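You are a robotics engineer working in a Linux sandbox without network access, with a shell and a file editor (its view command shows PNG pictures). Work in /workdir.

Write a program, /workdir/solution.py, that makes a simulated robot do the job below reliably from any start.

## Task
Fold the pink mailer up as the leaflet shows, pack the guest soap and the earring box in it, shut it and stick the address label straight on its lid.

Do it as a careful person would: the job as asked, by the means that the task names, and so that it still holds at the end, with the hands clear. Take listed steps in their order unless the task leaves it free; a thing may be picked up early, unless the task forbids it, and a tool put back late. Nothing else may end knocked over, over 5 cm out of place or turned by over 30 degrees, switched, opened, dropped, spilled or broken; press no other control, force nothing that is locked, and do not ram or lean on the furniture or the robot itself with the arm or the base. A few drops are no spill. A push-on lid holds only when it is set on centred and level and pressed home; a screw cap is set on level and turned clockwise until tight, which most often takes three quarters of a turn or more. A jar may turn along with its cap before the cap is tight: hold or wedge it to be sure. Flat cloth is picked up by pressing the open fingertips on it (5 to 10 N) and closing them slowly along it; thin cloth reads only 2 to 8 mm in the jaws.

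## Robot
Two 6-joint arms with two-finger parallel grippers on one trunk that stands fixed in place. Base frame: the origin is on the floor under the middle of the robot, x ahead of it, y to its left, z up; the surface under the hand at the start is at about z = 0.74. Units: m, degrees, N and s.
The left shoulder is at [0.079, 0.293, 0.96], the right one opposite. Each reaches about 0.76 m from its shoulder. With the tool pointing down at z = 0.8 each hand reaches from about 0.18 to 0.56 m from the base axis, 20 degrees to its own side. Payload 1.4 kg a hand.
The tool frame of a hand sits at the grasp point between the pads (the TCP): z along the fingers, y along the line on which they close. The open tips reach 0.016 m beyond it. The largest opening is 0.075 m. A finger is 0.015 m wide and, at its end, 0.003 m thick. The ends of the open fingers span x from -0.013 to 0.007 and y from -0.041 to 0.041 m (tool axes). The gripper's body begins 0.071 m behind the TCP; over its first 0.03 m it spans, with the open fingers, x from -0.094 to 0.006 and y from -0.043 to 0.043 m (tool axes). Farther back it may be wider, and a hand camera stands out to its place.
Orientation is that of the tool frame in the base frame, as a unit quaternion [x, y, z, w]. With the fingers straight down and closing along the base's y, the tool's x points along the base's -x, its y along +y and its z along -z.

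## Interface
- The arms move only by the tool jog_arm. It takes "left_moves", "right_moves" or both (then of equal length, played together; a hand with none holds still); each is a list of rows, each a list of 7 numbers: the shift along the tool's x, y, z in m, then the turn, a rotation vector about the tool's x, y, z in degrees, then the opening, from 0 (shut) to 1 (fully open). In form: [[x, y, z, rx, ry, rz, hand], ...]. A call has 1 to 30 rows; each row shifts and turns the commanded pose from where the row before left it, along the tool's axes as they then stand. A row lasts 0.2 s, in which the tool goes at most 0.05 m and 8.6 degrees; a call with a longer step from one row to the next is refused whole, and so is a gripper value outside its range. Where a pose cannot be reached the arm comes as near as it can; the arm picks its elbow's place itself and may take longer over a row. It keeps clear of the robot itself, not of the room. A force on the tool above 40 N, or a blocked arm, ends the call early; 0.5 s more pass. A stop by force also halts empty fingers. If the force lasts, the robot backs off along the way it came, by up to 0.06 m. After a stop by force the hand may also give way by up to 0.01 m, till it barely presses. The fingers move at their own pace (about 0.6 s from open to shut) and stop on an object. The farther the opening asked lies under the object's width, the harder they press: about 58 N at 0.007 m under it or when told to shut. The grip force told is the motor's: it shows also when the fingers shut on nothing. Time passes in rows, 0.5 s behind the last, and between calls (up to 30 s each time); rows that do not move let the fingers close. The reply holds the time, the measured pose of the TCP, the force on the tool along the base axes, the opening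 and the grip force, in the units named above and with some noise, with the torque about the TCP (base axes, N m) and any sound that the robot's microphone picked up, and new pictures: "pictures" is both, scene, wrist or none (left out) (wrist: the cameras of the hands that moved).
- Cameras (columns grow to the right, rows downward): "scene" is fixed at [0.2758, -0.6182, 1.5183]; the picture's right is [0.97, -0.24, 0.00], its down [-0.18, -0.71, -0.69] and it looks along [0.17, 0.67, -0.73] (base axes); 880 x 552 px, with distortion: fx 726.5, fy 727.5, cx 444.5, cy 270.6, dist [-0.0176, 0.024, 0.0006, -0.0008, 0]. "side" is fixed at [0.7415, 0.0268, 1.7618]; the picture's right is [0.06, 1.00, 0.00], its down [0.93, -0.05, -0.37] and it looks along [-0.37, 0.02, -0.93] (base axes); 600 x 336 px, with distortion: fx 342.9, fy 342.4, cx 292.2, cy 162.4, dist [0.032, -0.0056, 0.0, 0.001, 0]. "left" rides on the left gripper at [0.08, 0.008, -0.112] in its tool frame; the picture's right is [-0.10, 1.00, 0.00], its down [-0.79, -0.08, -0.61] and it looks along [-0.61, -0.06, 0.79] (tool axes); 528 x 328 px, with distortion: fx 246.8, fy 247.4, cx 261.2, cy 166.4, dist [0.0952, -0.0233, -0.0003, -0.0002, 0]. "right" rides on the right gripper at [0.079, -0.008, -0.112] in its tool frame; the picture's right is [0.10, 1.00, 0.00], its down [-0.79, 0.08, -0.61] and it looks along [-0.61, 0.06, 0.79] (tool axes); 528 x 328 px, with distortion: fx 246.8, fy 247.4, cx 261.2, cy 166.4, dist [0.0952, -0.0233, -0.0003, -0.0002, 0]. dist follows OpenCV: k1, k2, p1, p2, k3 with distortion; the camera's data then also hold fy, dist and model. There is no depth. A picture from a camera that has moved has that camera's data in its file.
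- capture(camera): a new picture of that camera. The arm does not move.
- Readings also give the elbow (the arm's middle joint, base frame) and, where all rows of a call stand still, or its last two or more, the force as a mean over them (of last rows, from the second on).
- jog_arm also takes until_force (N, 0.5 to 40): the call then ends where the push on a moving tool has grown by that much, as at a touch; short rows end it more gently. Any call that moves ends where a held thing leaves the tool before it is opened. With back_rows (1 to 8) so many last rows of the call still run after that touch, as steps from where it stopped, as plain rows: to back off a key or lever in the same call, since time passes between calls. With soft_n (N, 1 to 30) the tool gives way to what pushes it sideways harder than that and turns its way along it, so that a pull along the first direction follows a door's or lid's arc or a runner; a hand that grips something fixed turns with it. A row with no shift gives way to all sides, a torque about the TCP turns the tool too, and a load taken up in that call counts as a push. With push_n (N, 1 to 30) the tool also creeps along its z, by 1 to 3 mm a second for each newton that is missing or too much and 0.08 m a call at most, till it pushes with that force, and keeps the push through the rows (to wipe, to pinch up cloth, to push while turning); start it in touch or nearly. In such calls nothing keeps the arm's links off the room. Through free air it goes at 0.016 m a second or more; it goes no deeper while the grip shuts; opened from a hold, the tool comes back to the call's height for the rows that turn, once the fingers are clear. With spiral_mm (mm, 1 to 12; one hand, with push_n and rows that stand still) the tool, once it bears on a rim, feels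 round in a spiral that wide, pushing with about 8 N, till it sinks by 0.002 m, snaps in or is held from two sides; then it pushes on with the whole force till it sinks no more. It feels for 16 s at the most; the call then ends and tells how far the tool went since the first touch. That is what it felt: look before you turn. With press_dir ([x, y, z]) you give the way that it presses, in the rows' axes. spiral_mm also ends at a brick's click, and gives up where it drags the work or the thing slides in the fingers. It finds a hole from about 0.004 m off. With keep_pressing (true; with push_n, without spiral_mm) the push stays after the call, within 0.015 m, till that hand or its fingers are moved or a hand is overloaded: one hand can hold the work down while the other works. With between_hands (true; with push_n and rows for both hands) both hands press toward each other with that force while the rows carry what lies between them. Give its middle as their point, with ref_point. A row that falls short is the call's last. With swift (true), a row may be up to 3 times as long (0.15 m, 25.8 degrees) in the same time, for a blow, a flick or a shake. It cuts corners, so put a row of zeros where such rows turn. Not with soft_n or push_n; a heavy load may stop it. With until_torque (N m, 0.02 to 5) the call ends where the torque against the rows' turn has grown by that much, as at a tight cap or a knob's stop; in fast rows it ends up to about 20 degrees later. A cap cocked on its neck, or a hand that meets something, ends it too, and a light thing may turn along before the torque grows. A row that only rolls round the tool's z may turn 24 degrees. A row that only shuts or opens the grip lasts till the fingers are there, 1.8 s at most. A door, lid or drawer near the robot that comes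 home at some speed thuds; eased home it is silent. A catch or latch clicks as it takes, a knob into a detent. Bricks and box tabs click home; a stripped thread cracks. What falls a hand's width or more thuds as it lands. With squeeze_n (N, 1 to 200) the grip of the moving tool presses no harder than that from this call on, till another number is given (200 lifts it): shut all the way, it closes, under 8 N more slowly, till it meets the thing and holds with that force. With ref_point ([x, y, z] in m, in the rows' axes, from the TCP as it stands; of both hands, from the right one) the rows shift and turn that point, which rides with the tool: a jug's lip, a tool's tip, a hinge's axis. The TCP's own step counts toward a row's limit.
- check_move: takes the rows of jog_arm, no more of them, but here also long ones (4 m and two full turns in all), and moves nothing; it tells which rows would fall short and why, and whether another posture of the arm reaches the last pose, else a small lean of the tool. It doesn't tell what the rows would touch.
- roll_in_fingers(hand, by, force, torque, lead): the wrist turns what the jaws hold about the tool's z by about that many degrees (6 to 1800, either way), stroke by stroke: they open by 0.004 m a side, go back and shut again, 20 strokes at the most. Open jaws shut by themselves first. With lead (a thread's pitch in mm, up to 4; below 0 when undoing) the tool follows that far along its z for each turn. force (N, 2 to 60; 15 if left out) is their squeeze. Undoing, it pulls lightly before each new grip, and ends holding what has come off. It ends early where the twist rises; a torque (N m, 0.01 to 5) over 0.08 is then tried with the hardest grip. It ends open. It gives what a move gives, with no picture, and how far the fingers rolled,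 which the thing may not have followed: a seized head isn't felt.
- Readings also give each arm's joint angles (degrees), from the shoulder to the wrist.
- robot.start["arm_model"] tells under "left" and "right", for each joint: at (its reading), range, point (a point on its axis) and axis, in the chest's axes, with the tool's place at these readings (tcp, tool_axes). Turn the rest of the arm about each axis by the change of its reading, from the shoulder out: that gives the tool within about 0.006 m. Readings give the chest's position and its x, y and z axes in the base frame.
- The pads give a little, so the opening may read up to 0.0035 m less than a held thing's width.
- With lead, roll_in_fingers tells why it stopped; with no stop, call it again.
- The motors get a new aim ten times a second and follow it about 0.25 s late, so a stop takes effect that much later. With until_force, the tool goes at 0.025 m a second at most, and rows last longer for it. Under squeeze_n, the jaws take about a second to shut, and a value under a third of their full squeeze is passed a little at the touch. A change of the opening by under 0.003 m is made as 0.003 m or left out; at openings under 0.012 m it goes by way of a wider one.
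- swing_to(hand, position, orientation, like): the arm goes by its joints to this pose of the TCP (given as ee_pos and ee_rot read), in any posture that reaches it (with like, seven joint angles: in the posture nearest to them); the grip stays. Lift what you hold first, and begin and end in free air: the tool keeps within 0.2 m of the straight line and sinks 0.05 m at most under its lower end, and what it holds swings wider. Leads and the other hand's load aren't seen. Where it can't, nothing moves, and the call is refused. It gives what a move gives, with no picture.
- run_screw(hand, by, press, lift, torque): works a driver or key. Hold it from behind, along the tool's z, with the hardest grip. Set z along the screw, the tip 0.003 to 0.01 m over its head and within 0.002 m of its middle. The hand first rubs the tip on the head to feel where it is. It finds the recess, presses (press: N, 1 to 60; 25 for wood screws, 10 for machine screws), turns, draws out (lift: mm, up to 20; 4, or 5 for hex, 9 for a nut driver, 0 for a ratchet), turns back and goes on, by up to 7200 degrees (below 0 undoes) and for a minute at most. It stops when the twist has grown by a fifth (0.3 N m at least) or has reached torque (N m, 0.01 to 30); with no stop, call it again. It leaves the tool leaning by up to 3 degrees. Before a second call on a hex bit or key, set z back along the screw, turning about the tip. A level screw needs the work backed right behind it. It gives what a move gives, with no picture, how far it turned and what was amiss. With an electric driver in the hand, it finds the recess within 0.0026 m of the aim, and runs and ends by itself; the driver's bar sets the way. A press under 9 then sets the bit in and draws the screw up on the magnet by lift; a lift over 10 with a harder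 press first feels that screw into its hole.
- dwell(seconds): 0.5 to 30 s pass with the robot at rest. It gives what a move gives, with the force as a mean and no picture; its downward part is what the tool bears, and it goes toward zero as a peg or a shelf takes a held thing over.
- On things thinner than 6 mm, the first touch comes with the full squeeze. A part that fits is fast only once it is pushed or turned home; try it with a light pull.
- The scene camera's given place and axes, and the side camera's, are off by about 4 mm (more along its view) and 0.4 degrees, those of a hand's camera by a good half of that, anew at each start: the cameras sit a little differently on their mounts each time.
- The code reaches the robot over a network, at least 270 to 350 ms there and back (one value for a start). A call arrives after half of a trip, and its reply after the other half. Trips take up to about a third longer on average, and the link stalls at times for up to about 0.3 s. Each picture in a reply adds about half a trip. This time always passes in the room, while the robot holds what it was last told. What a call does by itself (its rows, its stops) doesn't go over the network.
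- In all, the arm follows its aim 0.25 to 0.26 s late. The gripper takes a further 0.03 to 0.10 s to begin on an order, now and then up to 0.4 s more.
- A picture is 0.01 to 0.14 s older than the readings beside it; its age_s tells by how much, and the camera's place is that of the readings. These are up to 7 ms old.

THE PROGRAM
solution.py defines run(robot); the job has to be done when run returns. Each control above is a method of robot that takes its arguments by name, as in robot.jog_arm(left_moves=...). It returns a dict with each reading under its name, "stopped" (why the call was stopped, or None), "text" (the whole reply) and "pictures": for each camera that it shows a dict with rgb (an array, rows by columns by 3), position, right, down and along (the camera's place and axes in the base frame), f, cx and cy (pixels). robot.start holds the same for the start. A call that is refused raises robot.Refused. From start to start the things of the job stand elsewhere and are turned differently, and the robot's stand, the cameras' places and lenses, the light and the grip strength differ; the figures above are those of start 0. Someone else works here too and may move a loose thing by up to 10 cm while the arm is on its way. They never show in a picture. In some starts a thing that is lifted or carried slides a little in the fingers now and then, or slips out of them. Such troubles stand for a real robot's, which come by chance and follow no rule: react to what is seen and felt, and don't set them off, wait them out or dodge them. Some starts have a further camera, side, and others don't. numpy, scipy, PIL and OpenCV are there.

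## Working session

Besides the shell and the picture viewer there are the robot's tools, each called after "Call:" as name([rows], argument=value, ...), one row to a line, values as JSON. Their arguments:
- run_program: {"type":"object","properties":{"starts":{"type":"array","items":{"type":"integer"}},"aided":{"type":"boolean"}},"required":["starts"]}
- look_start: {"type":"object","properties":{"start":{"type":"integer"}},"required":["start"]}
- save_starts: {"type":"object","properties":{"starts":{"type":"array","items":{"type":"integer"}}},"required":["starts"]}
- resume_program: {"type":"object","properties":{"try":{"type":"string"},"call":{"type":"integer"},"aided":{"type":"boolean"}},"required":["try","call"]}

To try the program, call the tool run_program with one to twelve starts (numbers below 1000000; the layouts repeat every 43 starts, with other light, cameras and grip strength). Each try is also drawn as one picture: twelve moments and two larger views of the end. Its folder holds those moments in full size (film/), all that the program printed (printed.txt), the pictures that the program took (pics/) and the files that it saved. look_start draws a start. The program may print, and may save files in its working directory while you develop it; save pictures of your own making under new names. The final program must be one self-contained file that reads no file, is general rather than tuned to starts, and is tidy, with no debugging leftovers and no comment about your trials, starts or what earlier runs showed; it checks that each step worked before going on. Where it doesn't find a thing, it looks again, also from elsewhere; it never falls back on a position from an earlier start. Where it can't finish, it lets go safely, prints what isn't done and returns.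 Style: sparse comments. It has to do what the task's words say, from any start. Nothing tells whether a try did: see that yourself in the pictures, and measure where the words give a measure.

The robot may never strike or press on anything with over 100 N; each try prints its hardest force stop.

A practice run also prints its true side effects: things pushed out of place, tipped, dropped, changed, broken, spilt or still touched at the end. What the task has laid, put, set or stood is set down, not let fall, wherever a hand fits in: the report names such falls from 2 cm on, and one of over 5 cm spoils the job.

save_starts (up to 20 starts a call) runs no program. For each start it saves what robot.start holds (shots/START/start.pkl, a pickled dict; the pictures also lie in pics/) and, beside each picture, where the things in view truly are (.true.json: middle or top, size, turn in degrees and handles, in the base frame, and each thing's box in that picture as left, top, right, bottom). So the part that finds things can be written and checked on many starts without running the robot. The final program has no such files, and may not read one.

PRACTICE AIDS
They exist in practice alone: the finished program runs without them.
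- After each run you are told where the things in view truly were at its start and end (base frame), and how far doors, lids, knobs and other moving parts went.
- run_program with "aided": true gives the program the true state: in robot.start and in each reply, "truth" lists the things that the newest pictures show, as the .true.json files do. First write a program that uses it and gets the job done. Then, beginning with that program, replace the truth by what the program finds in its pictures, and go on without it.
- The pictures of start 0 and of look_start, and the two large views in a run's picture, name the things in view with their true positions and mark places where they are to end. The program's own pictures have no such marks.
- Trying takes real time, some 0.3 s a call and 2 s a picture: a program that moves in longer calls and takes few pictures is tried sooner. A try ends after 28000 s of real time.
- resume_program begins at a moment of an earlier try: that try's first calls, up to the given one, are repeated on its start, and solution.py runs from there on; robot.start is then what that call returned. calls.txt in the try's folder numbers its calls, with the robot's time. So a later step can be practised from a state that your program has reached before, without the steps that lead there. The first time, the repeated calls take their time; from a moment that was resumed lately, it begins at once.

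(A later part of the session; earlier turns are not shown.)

View /workdir/runs/057_start171/film.png

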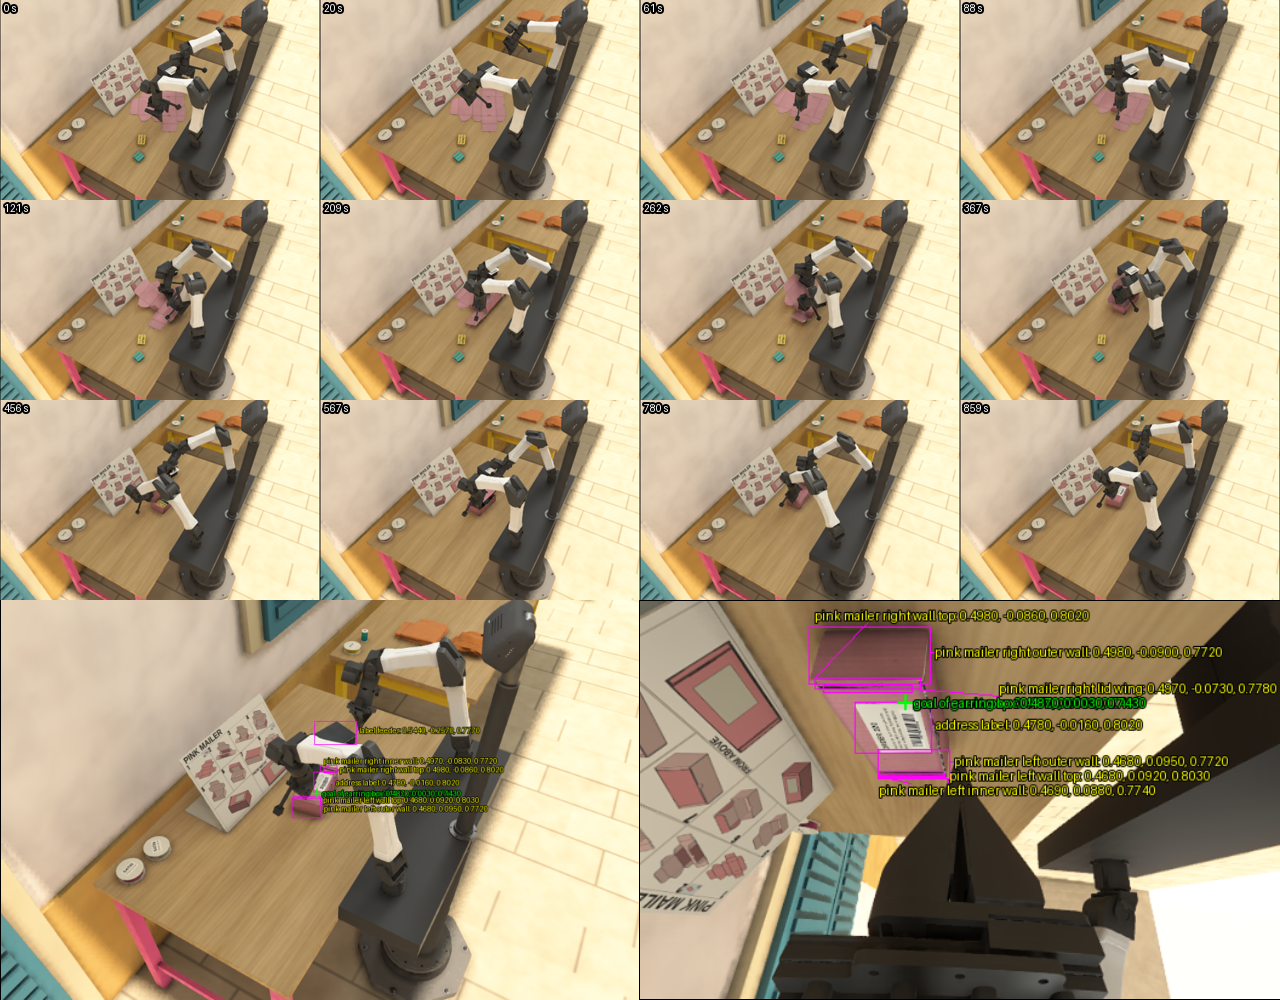

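```bash
cd /workdir && ls && wc -l dev/*.py && cat dev/core.py
```

```text
dev
out
pics
runs
shots
solution.py
start0
    10 dev/boot.py
    24 dev/common.py
   921 dev/core.py
   623 dev/core_ctx11.py
   628 dev/core_ctx14.py
   661 dev/core_ctx16.py
   702 dev/core_ctx17a.py
   917 dev/core_ctx18a.py
   921 dev/core_ctx19a.py
     5 dev/dry.py
    22 dev/events.py
    17 dev/evload.py
    18 dev/evs2.py
    29 dev/evt.py
    28 dev/evt2.py
    15 dev/evt3.py
    96 dev/exp.py
   102 dev/first.py
   118 dev/first_ctx14.py
    94 dev/first_ctx16.py
    29 dev/fric.py
    26 dev/geom.py
   136 dev/harness.py
  1302 dev/job.py
   564 dev/job_ctx10.py
   584 dev/job_ctx11.py
   600 dev/job_ctx12.py
   649 dev/job_ctx14.py
   903 dev/job_ctx15.py
   972 dev/job_ctx16.py
   967 dev/job_ctx17a.py
  1210 dev/job_ctx18a.py
  1229 dev/job_ctx19a.py
   392 dev/job_ctx9.py
   155 dev/job_old.py
    24 dev/kfit.py
    24 dev/kin.py
    60 dev/lab_exp.py
    74 dev/lib.py
    18 dev/local.py
    59 dev/outl.py
     8 dev/pics.py
    16 dev/replay.py
    30 dev/scan.py
    20 dev/sheet.py
    20 dev/show.py
   148 dev/sim.py
     4 dev/sol_hybrid.py
    22 dev/stiff.py
    15 dev/summ.py
    37 dev/synth.py
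    26 dev/t_fing.py
    15 dev/t_fing2.py
   156 dev/track_old.py
    35 dev/wfit.py
 16480 total
import itertools
import re

import cv2
import numpy as np
from scipy.ndimage import grey_erosion, map_coordinates
from scipy.spatial.transform import Rotation

# Lengths are in mm and angles in degrees. The mailer's frame has its origin on the table under
# the middle of the base, X to the right and Y toward the lid.
HANDS = ("left", "right")
OTHER = {"left": "right", "right": "left"}
SIDE = {"left": -1, "right": 1}
TABLE = 740.0
X, Y, Z = np.eye(3)
OPEN = 75.0
CARD = 3.0
NEAR, FAR = 170, 760


class Trouble(Exception):
    pass


class Unreachable(Trouble):
    pass


class Blocked(Trouble):
    pass


def vec(*v):
    return np.array(v, float)


def unit(v):
    return np.asarray(v, float) / np.linalg.norm(v)


def sin(a):
    return np.sin(np.radians(a))


def cos(a):
    return np.cos(np.radians(a))


def wrap(a, period=360.0):
    return (a + period / 2) % period - period / 2


def rot(v):
    return cv2.Rodrigues(np.radians(np.asarray(v, float)))[0]


def rotvec(R):
    return np.degrees(cv2.Rodrigues(R)[0].ravel())


def pose(p=(0, 0, 0), R=None):
    T = np.eye(4)
    T[:3, 3] = p
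    if R is not None:
        T[:3, :3] = R
    return T


def inv(T):
    return pose(-T[:3, :3].T @ T[:3, 3], T[:3, :3].T)


def at(T, P):
    return np.asarray(P, float) @ T[:3, :3].T + T[:3, 3]


def about(point, v):
    R = rot(v)
    return pose(point - R @ point, R)


def nudge(x):
    return pose(x[:3], rot(x[3:]))


def offset(T):
    return np.r_[T[:3, 3], rotvec(T[:3, :3])]


def blend(A, B, s):
    R = A[:3, :3] @ rot(s * rotvec(A[:3, :3].T @ B[:3, :3]))
    return pose(A[:3, 3] + s * (B[:3, 3] - A[:3, 3]), R)


def flat_pose(x, y, yaw):
    return pose((x, y, TABLE), rot((0, 0, yaw)))


def yaw_of(T):
    return np.degrees(np.arctan2(T[1, 0], T[0, 0]))


def climb(score, P, steps, turn):
    """Shifts and turns a pose on the table, in ever smaller steps, while its score rises."""
    for step in steps:
        moves = [np.eye(4)] + [nudge(sign * step * e) for e in np.diag(vec(1, 1, 0, 0, 0, turn))[[0, 1, 5]] for sign in (1, -1)]
        for _ in range(6):
            best = np.argmax([score(P @ move) for move in moves])
            P = P @ moves[best]
            if not best:
                break
    return P


def carried(T):
    """Turns a small shift and turn in T's frame into the same motion in T's parent frame."""
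    R = T[:3, :3]
    A = np.zeros((6, 6))
    A[:3, :3] = A[3:, 3:] = R
    A[:3, 3:] = np.cross(T[:3, 3], R.T).T * np.pi / 180
    return A


# ---------------------------------------------------------------- the blank

def make_panels():
    def mirrored(half):
        return half + [(-x, y) for x, y in half[::-1] if x]

    def strip(a, b, ya, yb):
        return [(a, -ya), (b, -yb), (b, yb), (a, ya)]

    panels = {
        "base": (None, (0, 51.5), -X, strip(-93.3, 93.3, 51.5, 51.5)),
        "front": ("base", (0, -51.5), -X, mirrored(
            [(0, -102), (7, -105), (10, -112), (90, -112), (90, -51.5)])),
        "back": (None, (0, 51.5), X, mirrored([(90, 51.5), (90, 112.4)])),
        "lid": ("back", (0, 112.4), X, mirrored([(82.1, 112.4), (82.1, 212.1)])),
        "tuck": ("lid", (0, 212.1), X, mirrored([(79, 212.1), (79, 250), (74, 262), (62, 267)])),
    }
    ear = [(90, 54), (135, 54), (139, 58), (139, 94), (114, 109), (90, 110)]
    wing = [(82.1, 113), (100, 118), (120, 133), (135, 158), (135, 188), (82.1, 205)]
    for hand, s in SIDE.items():
        for name, parent, x, shape in (
                ("front ear", "front", 90, [(a, -b) for a, b in ear[::-1]]),
                ("back ear", "back", 90, ear),
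                ("wing", "lid", 82.1, wing),
                ("wall", "base", 93.3, strip(93.3, 154.3, 52, 52)),
                ("top", hand + " wall", 154.3, strip(154.3, 161.1, 50, 50)),
                ("inner", hand + " top", 161.1, strip(161.1, 221, 48, 46))):
            panels[f"{hand} {name}"] = (parent, (s * x, 0), -s * Y, [(s * a, b) for a, b in shape[::s]])
    return panels


PANELS = make_panels()


def panel_poses(angles):
    """Each panel's pose. The angles of base and back wall count from the table, the others from their parent."""
    T = {}
    for name, (parent, point, axis, _) in PANELS.items():
        T[name] = T.get(parent, np.eye(4)) @ about(vec(*point, CARD / 2), axis * angles.get(name, 0.0))
    return T


def panel_rim(shape, step=4.0, trim=3.0):
    P = np.c_[shape, np.full(len(shape), CARD)]
    rim = []
    for a, b in zip(P, np.roll(P, -1, 0)):
        t = unit(b - a)
        rim += [(a + t * s, t, np.cross(t, Z)) for s in np.arange(trim, np.linalg.norm(b - a) - trim + 1, step)]
    return np.array(rim)


def blank_outline():
    shapes = [np.array(panel[3], np.float32) for panel in PANELS.values()]
    rim, owner = [], []
    for name, panel in PANELS.items():
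        for point in panel_rim(panel[3]):
            if all(cv2.pointPolygonTest(s, tuple((point[0] + 5 * point[2])[:2]), False) < 0 for s in shapes):
                rim.append(point)
                owner.append(name)
    return np.array(rim), np.array(owner)


def make_atlas():
    atlas = np.full((600, 600), -1, np.int8)
    for k, panel in enumerate(PANELS.values()):
        cv2.fillPoly(atlas, [np.round(np.array(panel[3]) + 299.5).astype(np.int32)], k)
    return atlas


def lineage(name):
    return [name] + lineage(PANELS[name][0]) if name else []


OUTLINE, OWNER = blank_outline()
NAMES = list(PANELS)
ATLAS = make_atlas()
RIMS = [panel_rim(panel[3], 8, 4) for panel in PANELS.values()]
RIM, RIM_PANEL = np.concatenate(RIMS), np.repeat(range(len(RIMS)), [len(rim) for rim in RIMS])
SWINGS = np.array([[hinge in lineage(name) for hinge in NAMES] for name in NAMES])
ROOTS = [NAMES.index("base"), NAMES.index("back")]
HINGES = np.array([(vec(*point, CARD / 2), axis) for _, point, axis, _ in PANELS.values()])


def panel_frames(M, angles):
    return M @ np.array(list(panel_poses(angles).values()))


def eyes(frames):
    """The camera's place in each panel's frame, and the height of the face that it sees."""
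    eye = -np.einsum("...ji,...j->...i", frames[..., :3, :3], frames[..., :3, 3])
    return eye, CARD * (eye[..., 2] > CARD / 2)


def depths(frames, panels, rays):
    """How far along each of a camera's rays each panel lies."""
    eye, face = (a.astype(np.float32) for a in eyes(frames))
    d = frames[..., :3, :3].swapaxes(-1, -2).astype(np.float32) @ rays.T.astype(np.float32)
    s = (face - eye[..., 2])[..., None] / (d[..., 2, :] + 1e-9)
    x, y = (np.clip(s * d[..., i, :] + (eye[..., i, None] + 300), 0, 599).astype(np.int32) for i in (0, 1))
    return np.where((ATLAS[y, x] == np.reshape(panels, (-1, 1))) & (s > 0), s, np.inf)


def first_hit(frames, rays):
    """The panel that each ray meets first, or -1."""
    s = depths(frames, range(len(frames)), rays)
    return np.where(np.isfinite(s.min(0)), s.argmin(0), -1)


# Silhouette of an open finger (tool frame): its outer edge, then the far edge of its inner face.
FINGER_EDGES = ([(7, 55.3, -38), (7, 49.3, -24), (7, 43.9, -10), (7, 41.7, 4), (7, 40.5, 10)],
                [(-7.8, 37.5, 12), (-18.2, 37.5, 0), (-27, 37.5, -14), (-37.5, 37.5, -30)])
FINGER_END = (5.4, 38.7, 16)
TIP = vec(-1, 0, 16)
CARD_TINT = vec(5.32, 5.04, 5.07)


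# ---------------------------------------------------------------- pictures

class View:
    """A picture, with its colours taken relative to the flat card's (tint)."""

    def __init__(self, picture, tint=CARD_TINT):
        self.rgb = np.ascontiguousarray(picture["rgb"])
        axes = np.stack([picture["right"], picture["down"], picture["along"]], 1)
        self.T = pose(1000 * np.asarray(picture["position"]), Rotation.from_matrix(axes).as_matrix())
        self.focal = vec(picture["f"], picture.get("fy", picture["f"]))
        self.centre = vec(picture["cx"], picture["cy"])
        self.dist = list(picture.get("dist", [0.0] * 5))
        self.log = np.log(cv2.GaussianBlur(self.rgb.astype(np.float32), (0, 0), 0.7) + 12) - np.float32(tint)
        self.light, green, blue = cv2.split(self.log)
        self.red, self.pink = self.light - green, blue - green
        self.magenta = self.red + 0.55 * self.pink + 0.15
        self.card = np.where(self.rgb[..., 0] > 247, np.maximum(self.magenta, self.pink + 0.12), self.magenta)
        self.shown = np.clip(np.maximum((self.light + 0.85) / 0.2, self.card / 0.05 - 0.6), 0, 1) * (self.rgb[..., 1] < 244)

    def colour(self, kind):
        """A picture that is above zero where it shows that kind of thing."""
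        if kind == "card":
            return self.card
        if kind == "wood":
            return np.minimum(0.09 - abs(self.red + 0.12), -0.23 - self.pink)
        white = np.minimum(self.pink + 0.19, self.red + 0.42)
        if kind == "paper":
            return np.minimum(white, self.light + 0.75)
        if kind == "earring box":
            image = np.minimum(-0.33 - self.magenta, self.pink + 0.27)
        elif kind == "guest soap":
            image = np.minimum(np.maximum(-0.455 - self.pink, -0.245 - self.magenta), -0.22 - self.pink)
        else:
            image = np.minimum(np.minimum(white, -0.06 - self.magenta), self.light + 0.45)
        return cv2.morphologyEx(image, cv2.MORPH_CLOSE, np.ones((7, 7), np.uint8))

    def marks(self, kind):
        """+1 on that kind of thing, -1 on anything else, 0 where it is too dark or bright to tell."""
        return np.where(self.colour(kind) > 0, 1, -self.shown).astype(np.float32)

    def pixels(self, P):
        """Projects points given in the camera's frame."""
        z = np.maximum(P[..., 2], 1e-3)
        x, y = P[..., 0] / z, P[..., 1] / z
        k1, k2, p1, p2, k3 = self.dist
        r2 = np.minimum(x * x + y * y, 2.2)
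        g = 1 + r2 * (k1 + r2 * (k2 + r2 * k3))
        u = np.stack([x * g + 2 * p1 * x * y + p2 * (r2 + 2 * x * x),
                      y * g + 2 * p2 * x * y + p1 * (r2 + 2 * y * y)], -1)
        return np.clip(u * self.focal + self.centre, -1e4, 1e4)

    def project(self, P):
        return self.pixels(at(inv(self.T), P))

    def sample(self, image, u):
        return map_coordinates(image, [u[..., 1], u[..., 0]], order=1, cval=np.nan)

    def from_above(self, image, grid):
        u = self.project(grid).astype(np.float32)
        return cv2.remap(image, u[..., 0], u[..., 1], cv2.INTER_LINEAR, borderValue=(np.nan,) * 4)

    def edges(self, T, rim, reach, image, shown):
        """Seeks where the image drops across each rim point (place, tangent, outward). T leads to the camera's frame."""
        Q = at(T, rim[:, 0])
        u = self.pixels(Q)
        n = (self.pixels(at(T, rim[:, 0] + rim[:, 1])) - u)[:, ::-1] * (1, -1)
        n *= np.sign(((self.pixels(at(T, rim[:, 0] + rim[:, 2])) - u) * n).sum(1))[:, None]
        n /= np.linalg.norm(n, axis=1)[:, None] + 1e-9
        s = np.arange(-reach - 2, reach + 2.01, 0.5)
        line = u[:, None] + n[:, None] * s[:, None]
        level, shown = self.sample(image, line), self.sample(shown, line)
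        drop = np.nan_to_num((level[:, :-8] - level[:, 8:]) * np.minimum(shown[:, :-8], shown[:, 8:]))
        peak = drop.max(1)
        near = abs(np.arange(drop.shape[1]) - drop.argmax(1)[:, None]) < 7
        w = np.clip(drop - 0.6 * peak[:, None], 0, None) * near
        miss = w @ s[4:-4] / (w.sum(1) + 1e-9)
        slope = np.stack([((self.pixels(at(nudge(e * 0.05), Q)) - u) * n).sum(1) / 0.05 for e in np.eye(6)], 1)
        return miss, slope, (peak > 0.15) & (abs(miss) < reach - 0.6)

    def fit(self, T, rim, reaches, spread, fingers=False):
        """Refines T. Returns it, its information matrix in the camera's frame and the points that agree."""
        image, shown = self.card, self.shown
        if fingers:
            image, shown = -0.62 * np.exp(np.minimum(self.log.mean(2), -0.1)), np.ones_like(shown)
        prior, T0 = np.diag(1 / np.asarray(spread, float) ** 2), T
        for reach in reaches:
            miss, slope, found = self.edges(T, rim, reach, image, shown)
            gone = offset(T @ inv(T0))
            x = np.zeros(6)
            for _ in range(6):
                w = found / (1 + ((miss - slope @ x) / max(reach / 5, 0.5)) ** 2) / max(reach / 4, 1) ** 2
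                info = slope.T @ (slope * w[:, None])
                x = np.linalg.solve(info + prior, slope.T @ (w * miss) - prior @ gone)
            T = nudge(x) @ T
        return T, info, found & (abs(miss - slope @ x) < 1.2)


def trial_angles(name):
    if name in ("base", "back", "lid"):
        return np.arange(-12 * (name == "lid"), 36 if name == "base" else 97, 4)
    return np.arange(-49 * ("front ear" in name), 120, 7)


class Sight:
    """A picture prepared for following the mailer. Its camera may be off by spread (mm, degrees)."""

    def __init__(self, view, spread):
        self.view, self.T, self.spread = view, view.T, np.repeat(spread, 3)
        self.near = view.T[2, 3] < TABLE + 500
        outer = (view.red - view.pink + 0.12 * view.light) / 0.15
        self.layers = cv2.merge([np.clip(view.card / 0.12, -1, 1), outer, view.light / 0.3, view.shown])
        cell = 6
        coarse = cv2.blur(self.layers, (3, 3))[cell // 2::cell, cell // 2::cell]
        u = np.stack(np.meshgrid(*(np.arange(n) * cell + cell // 2 for n in coarse.shape[1::-1])), -1)
        rays = cv2.undistortPoints(((u - view.centre) / view.focal).reshape(-1, 1, 2), np.eye(3), np.array(view.dist))[:, 0]
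        card, _, _, shown = coarse.reshape(-1, 4).T
        self.rays, self.card = np.c_[rays, np.ones(len(rays))][shown > 0.8], card[shown > 0.8]

    def covered(self, frames):
        return first_hit(inv(self.T) @ frames, self.rays) >= 0

    def edges(self, frames, reach):
        """For the rim points in view: which, where, the way across the edge, its miss (px) and a weight."""
< truncated lines 428-675 >
...(1, 2, 2.5, 3, 3, 3) ** 2)
                b[joints] = -H[joints, joints] @ arm.error
                H[mount, mount] = seat
                b[mount] = pull - seat @ offset(arm.mount)
            H[24, 24] = 1 / 1.5 ** 2
            b[24] = (TABLE - self.places[0][2, 3]) * H[24, 24]
            for i, (M, (M0, weight)) in enumerate(zip(self.places, self.priors)):
                place = slice(25 + 3 * i, 28 + 3 * i)
                H[place, place] = np.diag(weight)
                b[place] = weight * offset(inv(M) @ M0)[[0, 1, 5]]
            self.misfit = []
            for hand, q, given, T, weight, i in self.sights:
                arm, k = self.arms[hand], HANDS.index(hand)
                C = arm.truly(q, given) @ arm.mount
                _, points, axes = arm.chain(q + arm.error)
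                local = carried(inv(C))
                J = np.zeros((6, size))
                J[:, 12 * k:12 * k + 6] = local @ np.c_[np.radians(np.cross(points, axes)), axes].T
                J[:, 12 * k + 6:12 * k + 12] = np.eye(6)
                J[:, [25 + 3 * i, 26 + 3 * i, 27 + 3 * i, 24]] = -carried(inv(C) @ self.places[i])[:, [0, 1, 5, 2]]
                e = offset(inv(C) @ self.places[i] @ inv(T))
                self.misfit.append(e @ weight @ e)
                if turn_no > 1:
                    weight = weight / (1 + self.misfit[-1] / 25)
                H += J.T @ weight @ J
                b += J.T @ weight @ e
            x = np.linalg.solve(H, b)
            for k, hand in enumerate(HANDS):
                self.arms[hand].error = self.arms[hand].error + x[12 * k:12 * k + 6]
                self.arms[hand].mount = self.arms[hand].mount @ nudge(x[12 * k + 6:12 * k + 12])
            for i, (dx, dy, turn) in enumerate(x[25:].reshape(-1, 3)):
                self.places[i] = self.places[i] @ nudge(vec(dx, dy, x[24], 0, 0, turn))
        return self.places[-1]


def table_grid(centre, half, cell, height):
    x = np.arange(-half, half + cell / 2, cell)
    gx, gy = np.meshgrid(centre[0] + x, centre[1] + x)
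    return np.stack([gx, gy, np.full_like(gx, TABLE + height)], -1)


def rectangle(x, y):
    return [(-x, -y), (x, -y), (x, y), (-x, y)]


def evidence(view, kind, grid, height=0):
    """Per cell of the grid, whether a block of that kind and height stands there."""
    marks = view.marks(kind)
    return np.min([np.nan_to_num(view.from_above(marks, grid + z * Z)) for z in {0, height}], 0)


def match(seen, grid, shapes, yaws, border=20):
    """The best score and pose of the shapes on a map of evidence."""
    cell = grid[0, 1, 0] - grid[0, 0, 0]
    half = int((max(np.linalg.norm(shape, axis=1).max() for shape in shapes) + border) / cell) + 1
    padded = np.pad(seen, half).astype(np.float32)
    best = (-np.inf,)
    for yaw in yaws:
        mask = np.zeros((2 * half + 1,) * 2, np.uint8)
        R = rot((0, 0, yaw))[:2, :2]
        for shape in shapes:
            cv2.fillPoly(mask, [np.round(16 * (np.array(shape) @ R.T / cell + half)).astype(np.int32)], 1, shift=4)
        ring = cv2.dilate(mask, np.ones((int(2 * border / cell) | 1,) * 2, np.uint8))
        score = cv2.matchTemplate(padded, 2.0 * mask.astype(np.float32) - ring, cv2.TM_CCORR) / ring.sum()
        j, i = np.unravel_index(score.argmax(), score.shape)
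        if score[j, i] > best[0]:
            best = (score[j, i], flat_pose(*grid[j, i, :2], yaw))
    return best


def find_block(views, kind, size, base, centre, half, yaws=range(0, 180, 10)):
    """The score and pose of a block of that kind and size, standing at height base within half of centre."""
    grid, shape = table_grid(centre, half + 50, 4, base), rectangle(size[0] / 2, size[1] / 2)
    seen = np.array([evidence(view, kind, grid, size[2]) for view in views])
    seen = np.clip((seen + 0.5 * (seen > 0)).sum(0), -1, 1)
    seen[(grid[..., 0] > FAR) | (grid[..., 0] < NEAR)] = -1
    score, P = match(seen, grid, [shape], yaws, 10)
    corners = [(x, y, base + z) for x, y in shape for z in (0, size[2])]
    views = [(view, view.marks(kind)) for view in views if np.nan_to_num(view.sample(view.marks(kind), view.project(at(P, [Z * (base + size[2])])))) > 0]

    def overlap(P):
        total = 0
        for view, marks in views:
            outline = cv2.convexHull(np.round(16 * view.project(at(P, corners))).astype(np.int32))
            total += marks[cv2.fillConvexPoly(np.zeros(marks.shape, np.uint8), outline, 1, shift=4) > 0].sum()
        return total

    return score, climb(overlap, P, (3, 1.5, 0.7), 1.5)


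def table_edge(views):
    """The x of the table's near edge."""
    grid = table_grid((540, 0), 420, 5, 0)[:, :73]
    wood, card = (np.array([evidence(view, kind, grid) for view in views]) for kind in ("wood", "card"))
    votes = (np.where(wood > 0, 1, 0.6 * wood) * (card < 0) - 0.04).sum((0, 1))
    return grid[0, np.cumsum(votes).argmin(), 0]


def match_blank(view, grid, yaws):
    return match(evidence(view, "card", grid), grid, [panel[3] for panel in PANELS.values()], yaws)


# ---------------------------------------------------------------- moving

def facing(point, body):
    """Tool axes with the fingers along point and the gripper's body, opposite its camera, toward body."""
    z = unit(point)
    x = unit(z * (z @ body) - body)
    return np.c_[x, np.cross(z, x), z]


def leaning(*tilts):
    """The fingers' direction: down, tilted by each (direction, angle)."""
    return unit(sum((np.asarray(d) * sin(a) / cos(a) for d, a in tilts), -Z))


def finger_tip(R, side, gap, x=-1.0):
    """The end of the inner face of the finger that lies toward side."""
    return vec(x, np.sign(R[:, 1] @ side) * gap / 2, 16)


def placed(M, p, R, tip=TIP):
    return M @ pose(np.asarray(p, float) - R @ tip, R)


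class Rig:
    def __init__(self, robot):
        self.robot = robot
        self.reply = robot.start
        axes = Rotation.from_matrix(np.array(self.reply["chest axes"]).T).as_matrix()
        chest = pose(1000 * np.array(self.reply["chest position"]), axes)
        self.arms = {h: Arm(self.reply["arm_model"][h], chest) for h in HANDS}
        self.aim = {h: self.reading(h) for h in HANDS}
        self.gap = {h: OPEN for h in HANDS}
        self.adrift = set()
        self.clicks = 0
        self.tints = {}
        self.floor = dict.fromkeys(HANDS, 0.0)

    def reading(self, hand):
        return pose(1000 * np.array(self.reply[hand + "_ee_pos"]),
                    Rotation.from_quat(self.reply[hand + "_ee_rot"]).as_matrix())

    def joints(self, hand):
        return np.array(self.reply[hand + "_joint angles"], float)[Arm.JOINTS]

    def width(self, hand):
        return 1000 * self.reply[hand + "_width"]

    def tool(self, hand):
        return self.arms[hand].truly(self.joints(hand), self.reading(hand))

    def command(self, hand, T, force=(0, 0, 0), tip=TIP, moment=(0, 0, 0)):
        arm = self.arms[hand]
        q = arm.joints_for(T, self.joints(hand))
        lead = arm.strain(q, force, tip, moment)
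        while abs(lead).max() > 0.5 and arm.room(q + lead) < 3:
            lead *= 0.85
        return arm.forward(q + lead)

    def reaches(self, hand, *poses, room=5):
        arm = self.arms[hand]
        try:
            for T in poses:
                q = arm.joints_for(T, margin=3)
                arm.solve(pose(8 * unit(T[:3, 3] - arm.points[1])) @ T, q)
                if arm.room(q) < room or q[2] > 148:
                    return False
        except Unreachable:
            return False
        return True

    def balls(self, hand, T):
        return self.arms[hand].hull(self.arms[hand].joints_for(T))

    def apart(self, left, right):
        """The clearance between the arms with their tools at these poses."""
        (a, ra), (b, rb) = self.balls("left", left), self.balls("right", right)
        return (np.linalg.norm(a[:, None] - b, axis=2) - ra[:, None] - rb).min()

    def eased(self, hand, T, most=40):
        """T, with the fingers leaning away from or toward the shoulder as far as is needed to reach it."""
        tip = at(T, TIP)
        outward = unit((tip - self.arms[hand].points[0]) * (1, 1, 0))
        for lean in sorted(range(-most, most + 1, 4), key=lambda a: abs(a - 1)):
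            leant = about(tip, np.cross(outward, Z) * lean) @ T
            if self.reaches(hand, leant):
                return leant
        raise Unreachable("a place is out of reach")

    def play(self, paths, gaps=None, rest=0, pictures="none", **options):
        """Runs rows of commanded poses. Returns False if a held thing left the fingers on the way."""
        gaps = gaps or {}
        paths = {h: list(paths.get(h) or [self.aim[h]]) for h in HANDS if h in paths or h in gaps}
        count = max(len(p) for p in [*paths.values(), *map(np.atleast_1d, gaps.values())]) + rest
        pad = lambda items: list(items) + [items[-1]] * (count - len(items))
        paths = {h: pad(p) for h, p in paths.items()}
        gaps = {h: pad(np.atleast_1d(gaps.get(h, self.gap[h]))) for h in paths}
        done, kept = 0, True
        while done < count:
            part, rows = {}, {}
            for h, path in paths.items():
                part[h] = [self.aim[h]]
                for T in path[done:done + 30]:
                    d = offset(inv(part[h][-1]) @ T)
                    share = min(1, 49 / (np.linalg.norm(d[:3]) + 1e-9), 8.5 / (np.linalg.norm(d[3:]) + 1e-9))
                    part[h].append(part[h][-1] @ nudge(share * d))
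                steps = [offset(inv(a) @ b) / (1000, 1000, 1000, 1, 1, 1) for a, b in zip(part[h], part[h][1:])]
                rows[h + "_moves"] = [[*map(float, s), float(np.clip(g / OPEN, 0, 1))]
                                      for s, g in zip(steps, gaps[h][done:])]
            row = min(count - done, 30)
            self.reply = self.robot.jog_arm(**rows, pictures=pictures if done + row == count else "none", **options)
            self.clicks += "click" in str(self.reply.get("heard", ""))
            why = self.reply["stopped"] or "".join(str(v) for k, v in self.reply.items() if "out of reach" in k)
            named = re.search(r"row (\d+)", why)
            row = min(row, int(named.group(1))) if named else row
            done += row
            for h in paths:
                self.gap[h] = gaps[h][done - 1]
                self.aim[h] = self.reading(h) if why else part[h][row]
            if why:
                self.adrift |= set(HANDS)
                kept = False
                if "left the tool" not in why:
                    raise Blocked(why)
        return kept

    def settle(self):
        """After a stop the commanded pose is known only roughly; a swing in free air sets it anew."""
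        for hand in sorted(self.adrift):
            T = self.aim[hand]
            try:
                self.reply = self.robot.swing_to(
                    hand=hand, position=list(T[:3, 3] / 1000), like=list(self.reply[hand + "_joint angles"]),
                    orientation=list(Rotation.from_matrix(T[:3, :3]).as_quat()))
            except self.robot.Refused:
                continue
            self.adrift.discard(hand)

    def line(self, hand, commands, step=35.0, turn=8.0, start=None):
        path, last = [], self.aim[hand] if start is None else start
        for T in commands:
            d = offset(inv(last) @ T)
            n = max(1, int(np.ceil(max(np.linalg.norm(d[:3]) / step, np.linalg.norm(d[3:]) / turn) - 1e-6)))
            path += [blend(last, T, (i + 1) / n) for i in range(n)]
            last = T
        return path

    def route(self, hand, poses, step=35.0, turn=8.0, start=None):
        return self.line(hand, [self.command(hand, T) for T in poses], step, turn, start)

    def move(self, hand, poses, gap=None, step=35.0, **options):
        return self.play({hand: self.route(hand, poses, step)}, None if gap is None else {hand: gap}, **options)

    def swing(self, hand, T, start=None):
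        """Rows to T on which the tool goes straight and the wrist rolls the way that its range allows."""
        arm = self.arms[hand]
        start = self.aim[hand] if start is None else start
        a, b = arm.solve(start, self.joints(hand)), arm.joints_for(T)
        end = arm.forward(b)
        for n in range(1, 80):
            d = offset(inv(start) @ end)
            if n < max(np.linalg.norm(d[:3]) / 45, np.linalg.norm(d[3:]) / 8.3):
                continue
            path = [start] + [arm.forward(a + (b - a) * (i + 1) / n) for i in range(n)]
            for i, P in enumerate(path[1:]):
                P[2, 3] = max(P[2, 3], start[2, 3] + (end[2, 3] - start[2, 3]) * (i + 1) / n - 3)
            steps = np.array([offset(inv(p) @ q) for p, q in zip(path, path[1:])])
            if np.linalg.norm(steps[:, :3], axis=1).max() < 48 and np.linalg.norm(steps[:, 3:], axis=1).max() < 8.5:
                return path[1:]
        raise Unreachable("no way to a pose")

    def rise(self, hand, height, step=30.0):
        lack = height - at(self.tool(hand), TIP)[2]
        if lack < 8:
            return []
        try:
            return self.route(hand, [self.eased(hand, pose(Z * lack) @ self.tool(hand))], step)
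        except Unreachable:
            return self.line(hand, [pose(Z * lack) @ self.reading(hand)], step)

    def cross(self, hand, T, height, step=30.0, start=None):
        """Rows across at a clear height and down to T."""
        above = self.eased(hand, pose(Z * max(0, height - at(T, TIP)[2])) @ T)
        path = self.swing(hand, above, start)
        return path if np.allclose(above, T) else path + self.route(hand, [T], step, start=path[-1])

    def view(self, camera):
        pictures = self.reply.setdefault("pictures", {})
        if camera not in pictures:
            pictures[camera] = self.robot.capture(camera=camera)["pictures"][camera]
        return View(pictures[camera], self.tints.get(camera, CARD_TINT))

    def balance(self, camera, M):
        """Learns a camera's tint from the blank at M and the table round it."""
        view, colours = self.look(camera), []
        for kind, beyond, shade in (("card", -15, 0), ("wood", 15, vec(-0.04, 0.08, -0.26))):
            u = view.project(at(M, OUTLINE[:, 0] + beyond * OUTLINE[:, 2]))
            u = u[(view.sample(view.colour(kind), u) > 0) & (view.sample(view.rgb[..., 0].astype(float), u) < 238)]
            colours += list(np.stack([view.sample(view.log[..., i], u) for i in range(3)], 1) - shade)
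        if len(colours) > 30:
            self.tints[camera] = self.tints.get(camera, CARD_TINT) + np.median(colours - np.mean(colours, 1)[:, None], 0)

    def look(self, camera):
        """A picture with its camera's true place."""
        view = self.view(camera)
        if camera in HANDS:
            view.T = self.camera(camera, view)
        return view

    def camera(self, hand, view):
        return self.arms[hand].truly(self.joints(hand), view.T) @ self.arms[hand].mount
```

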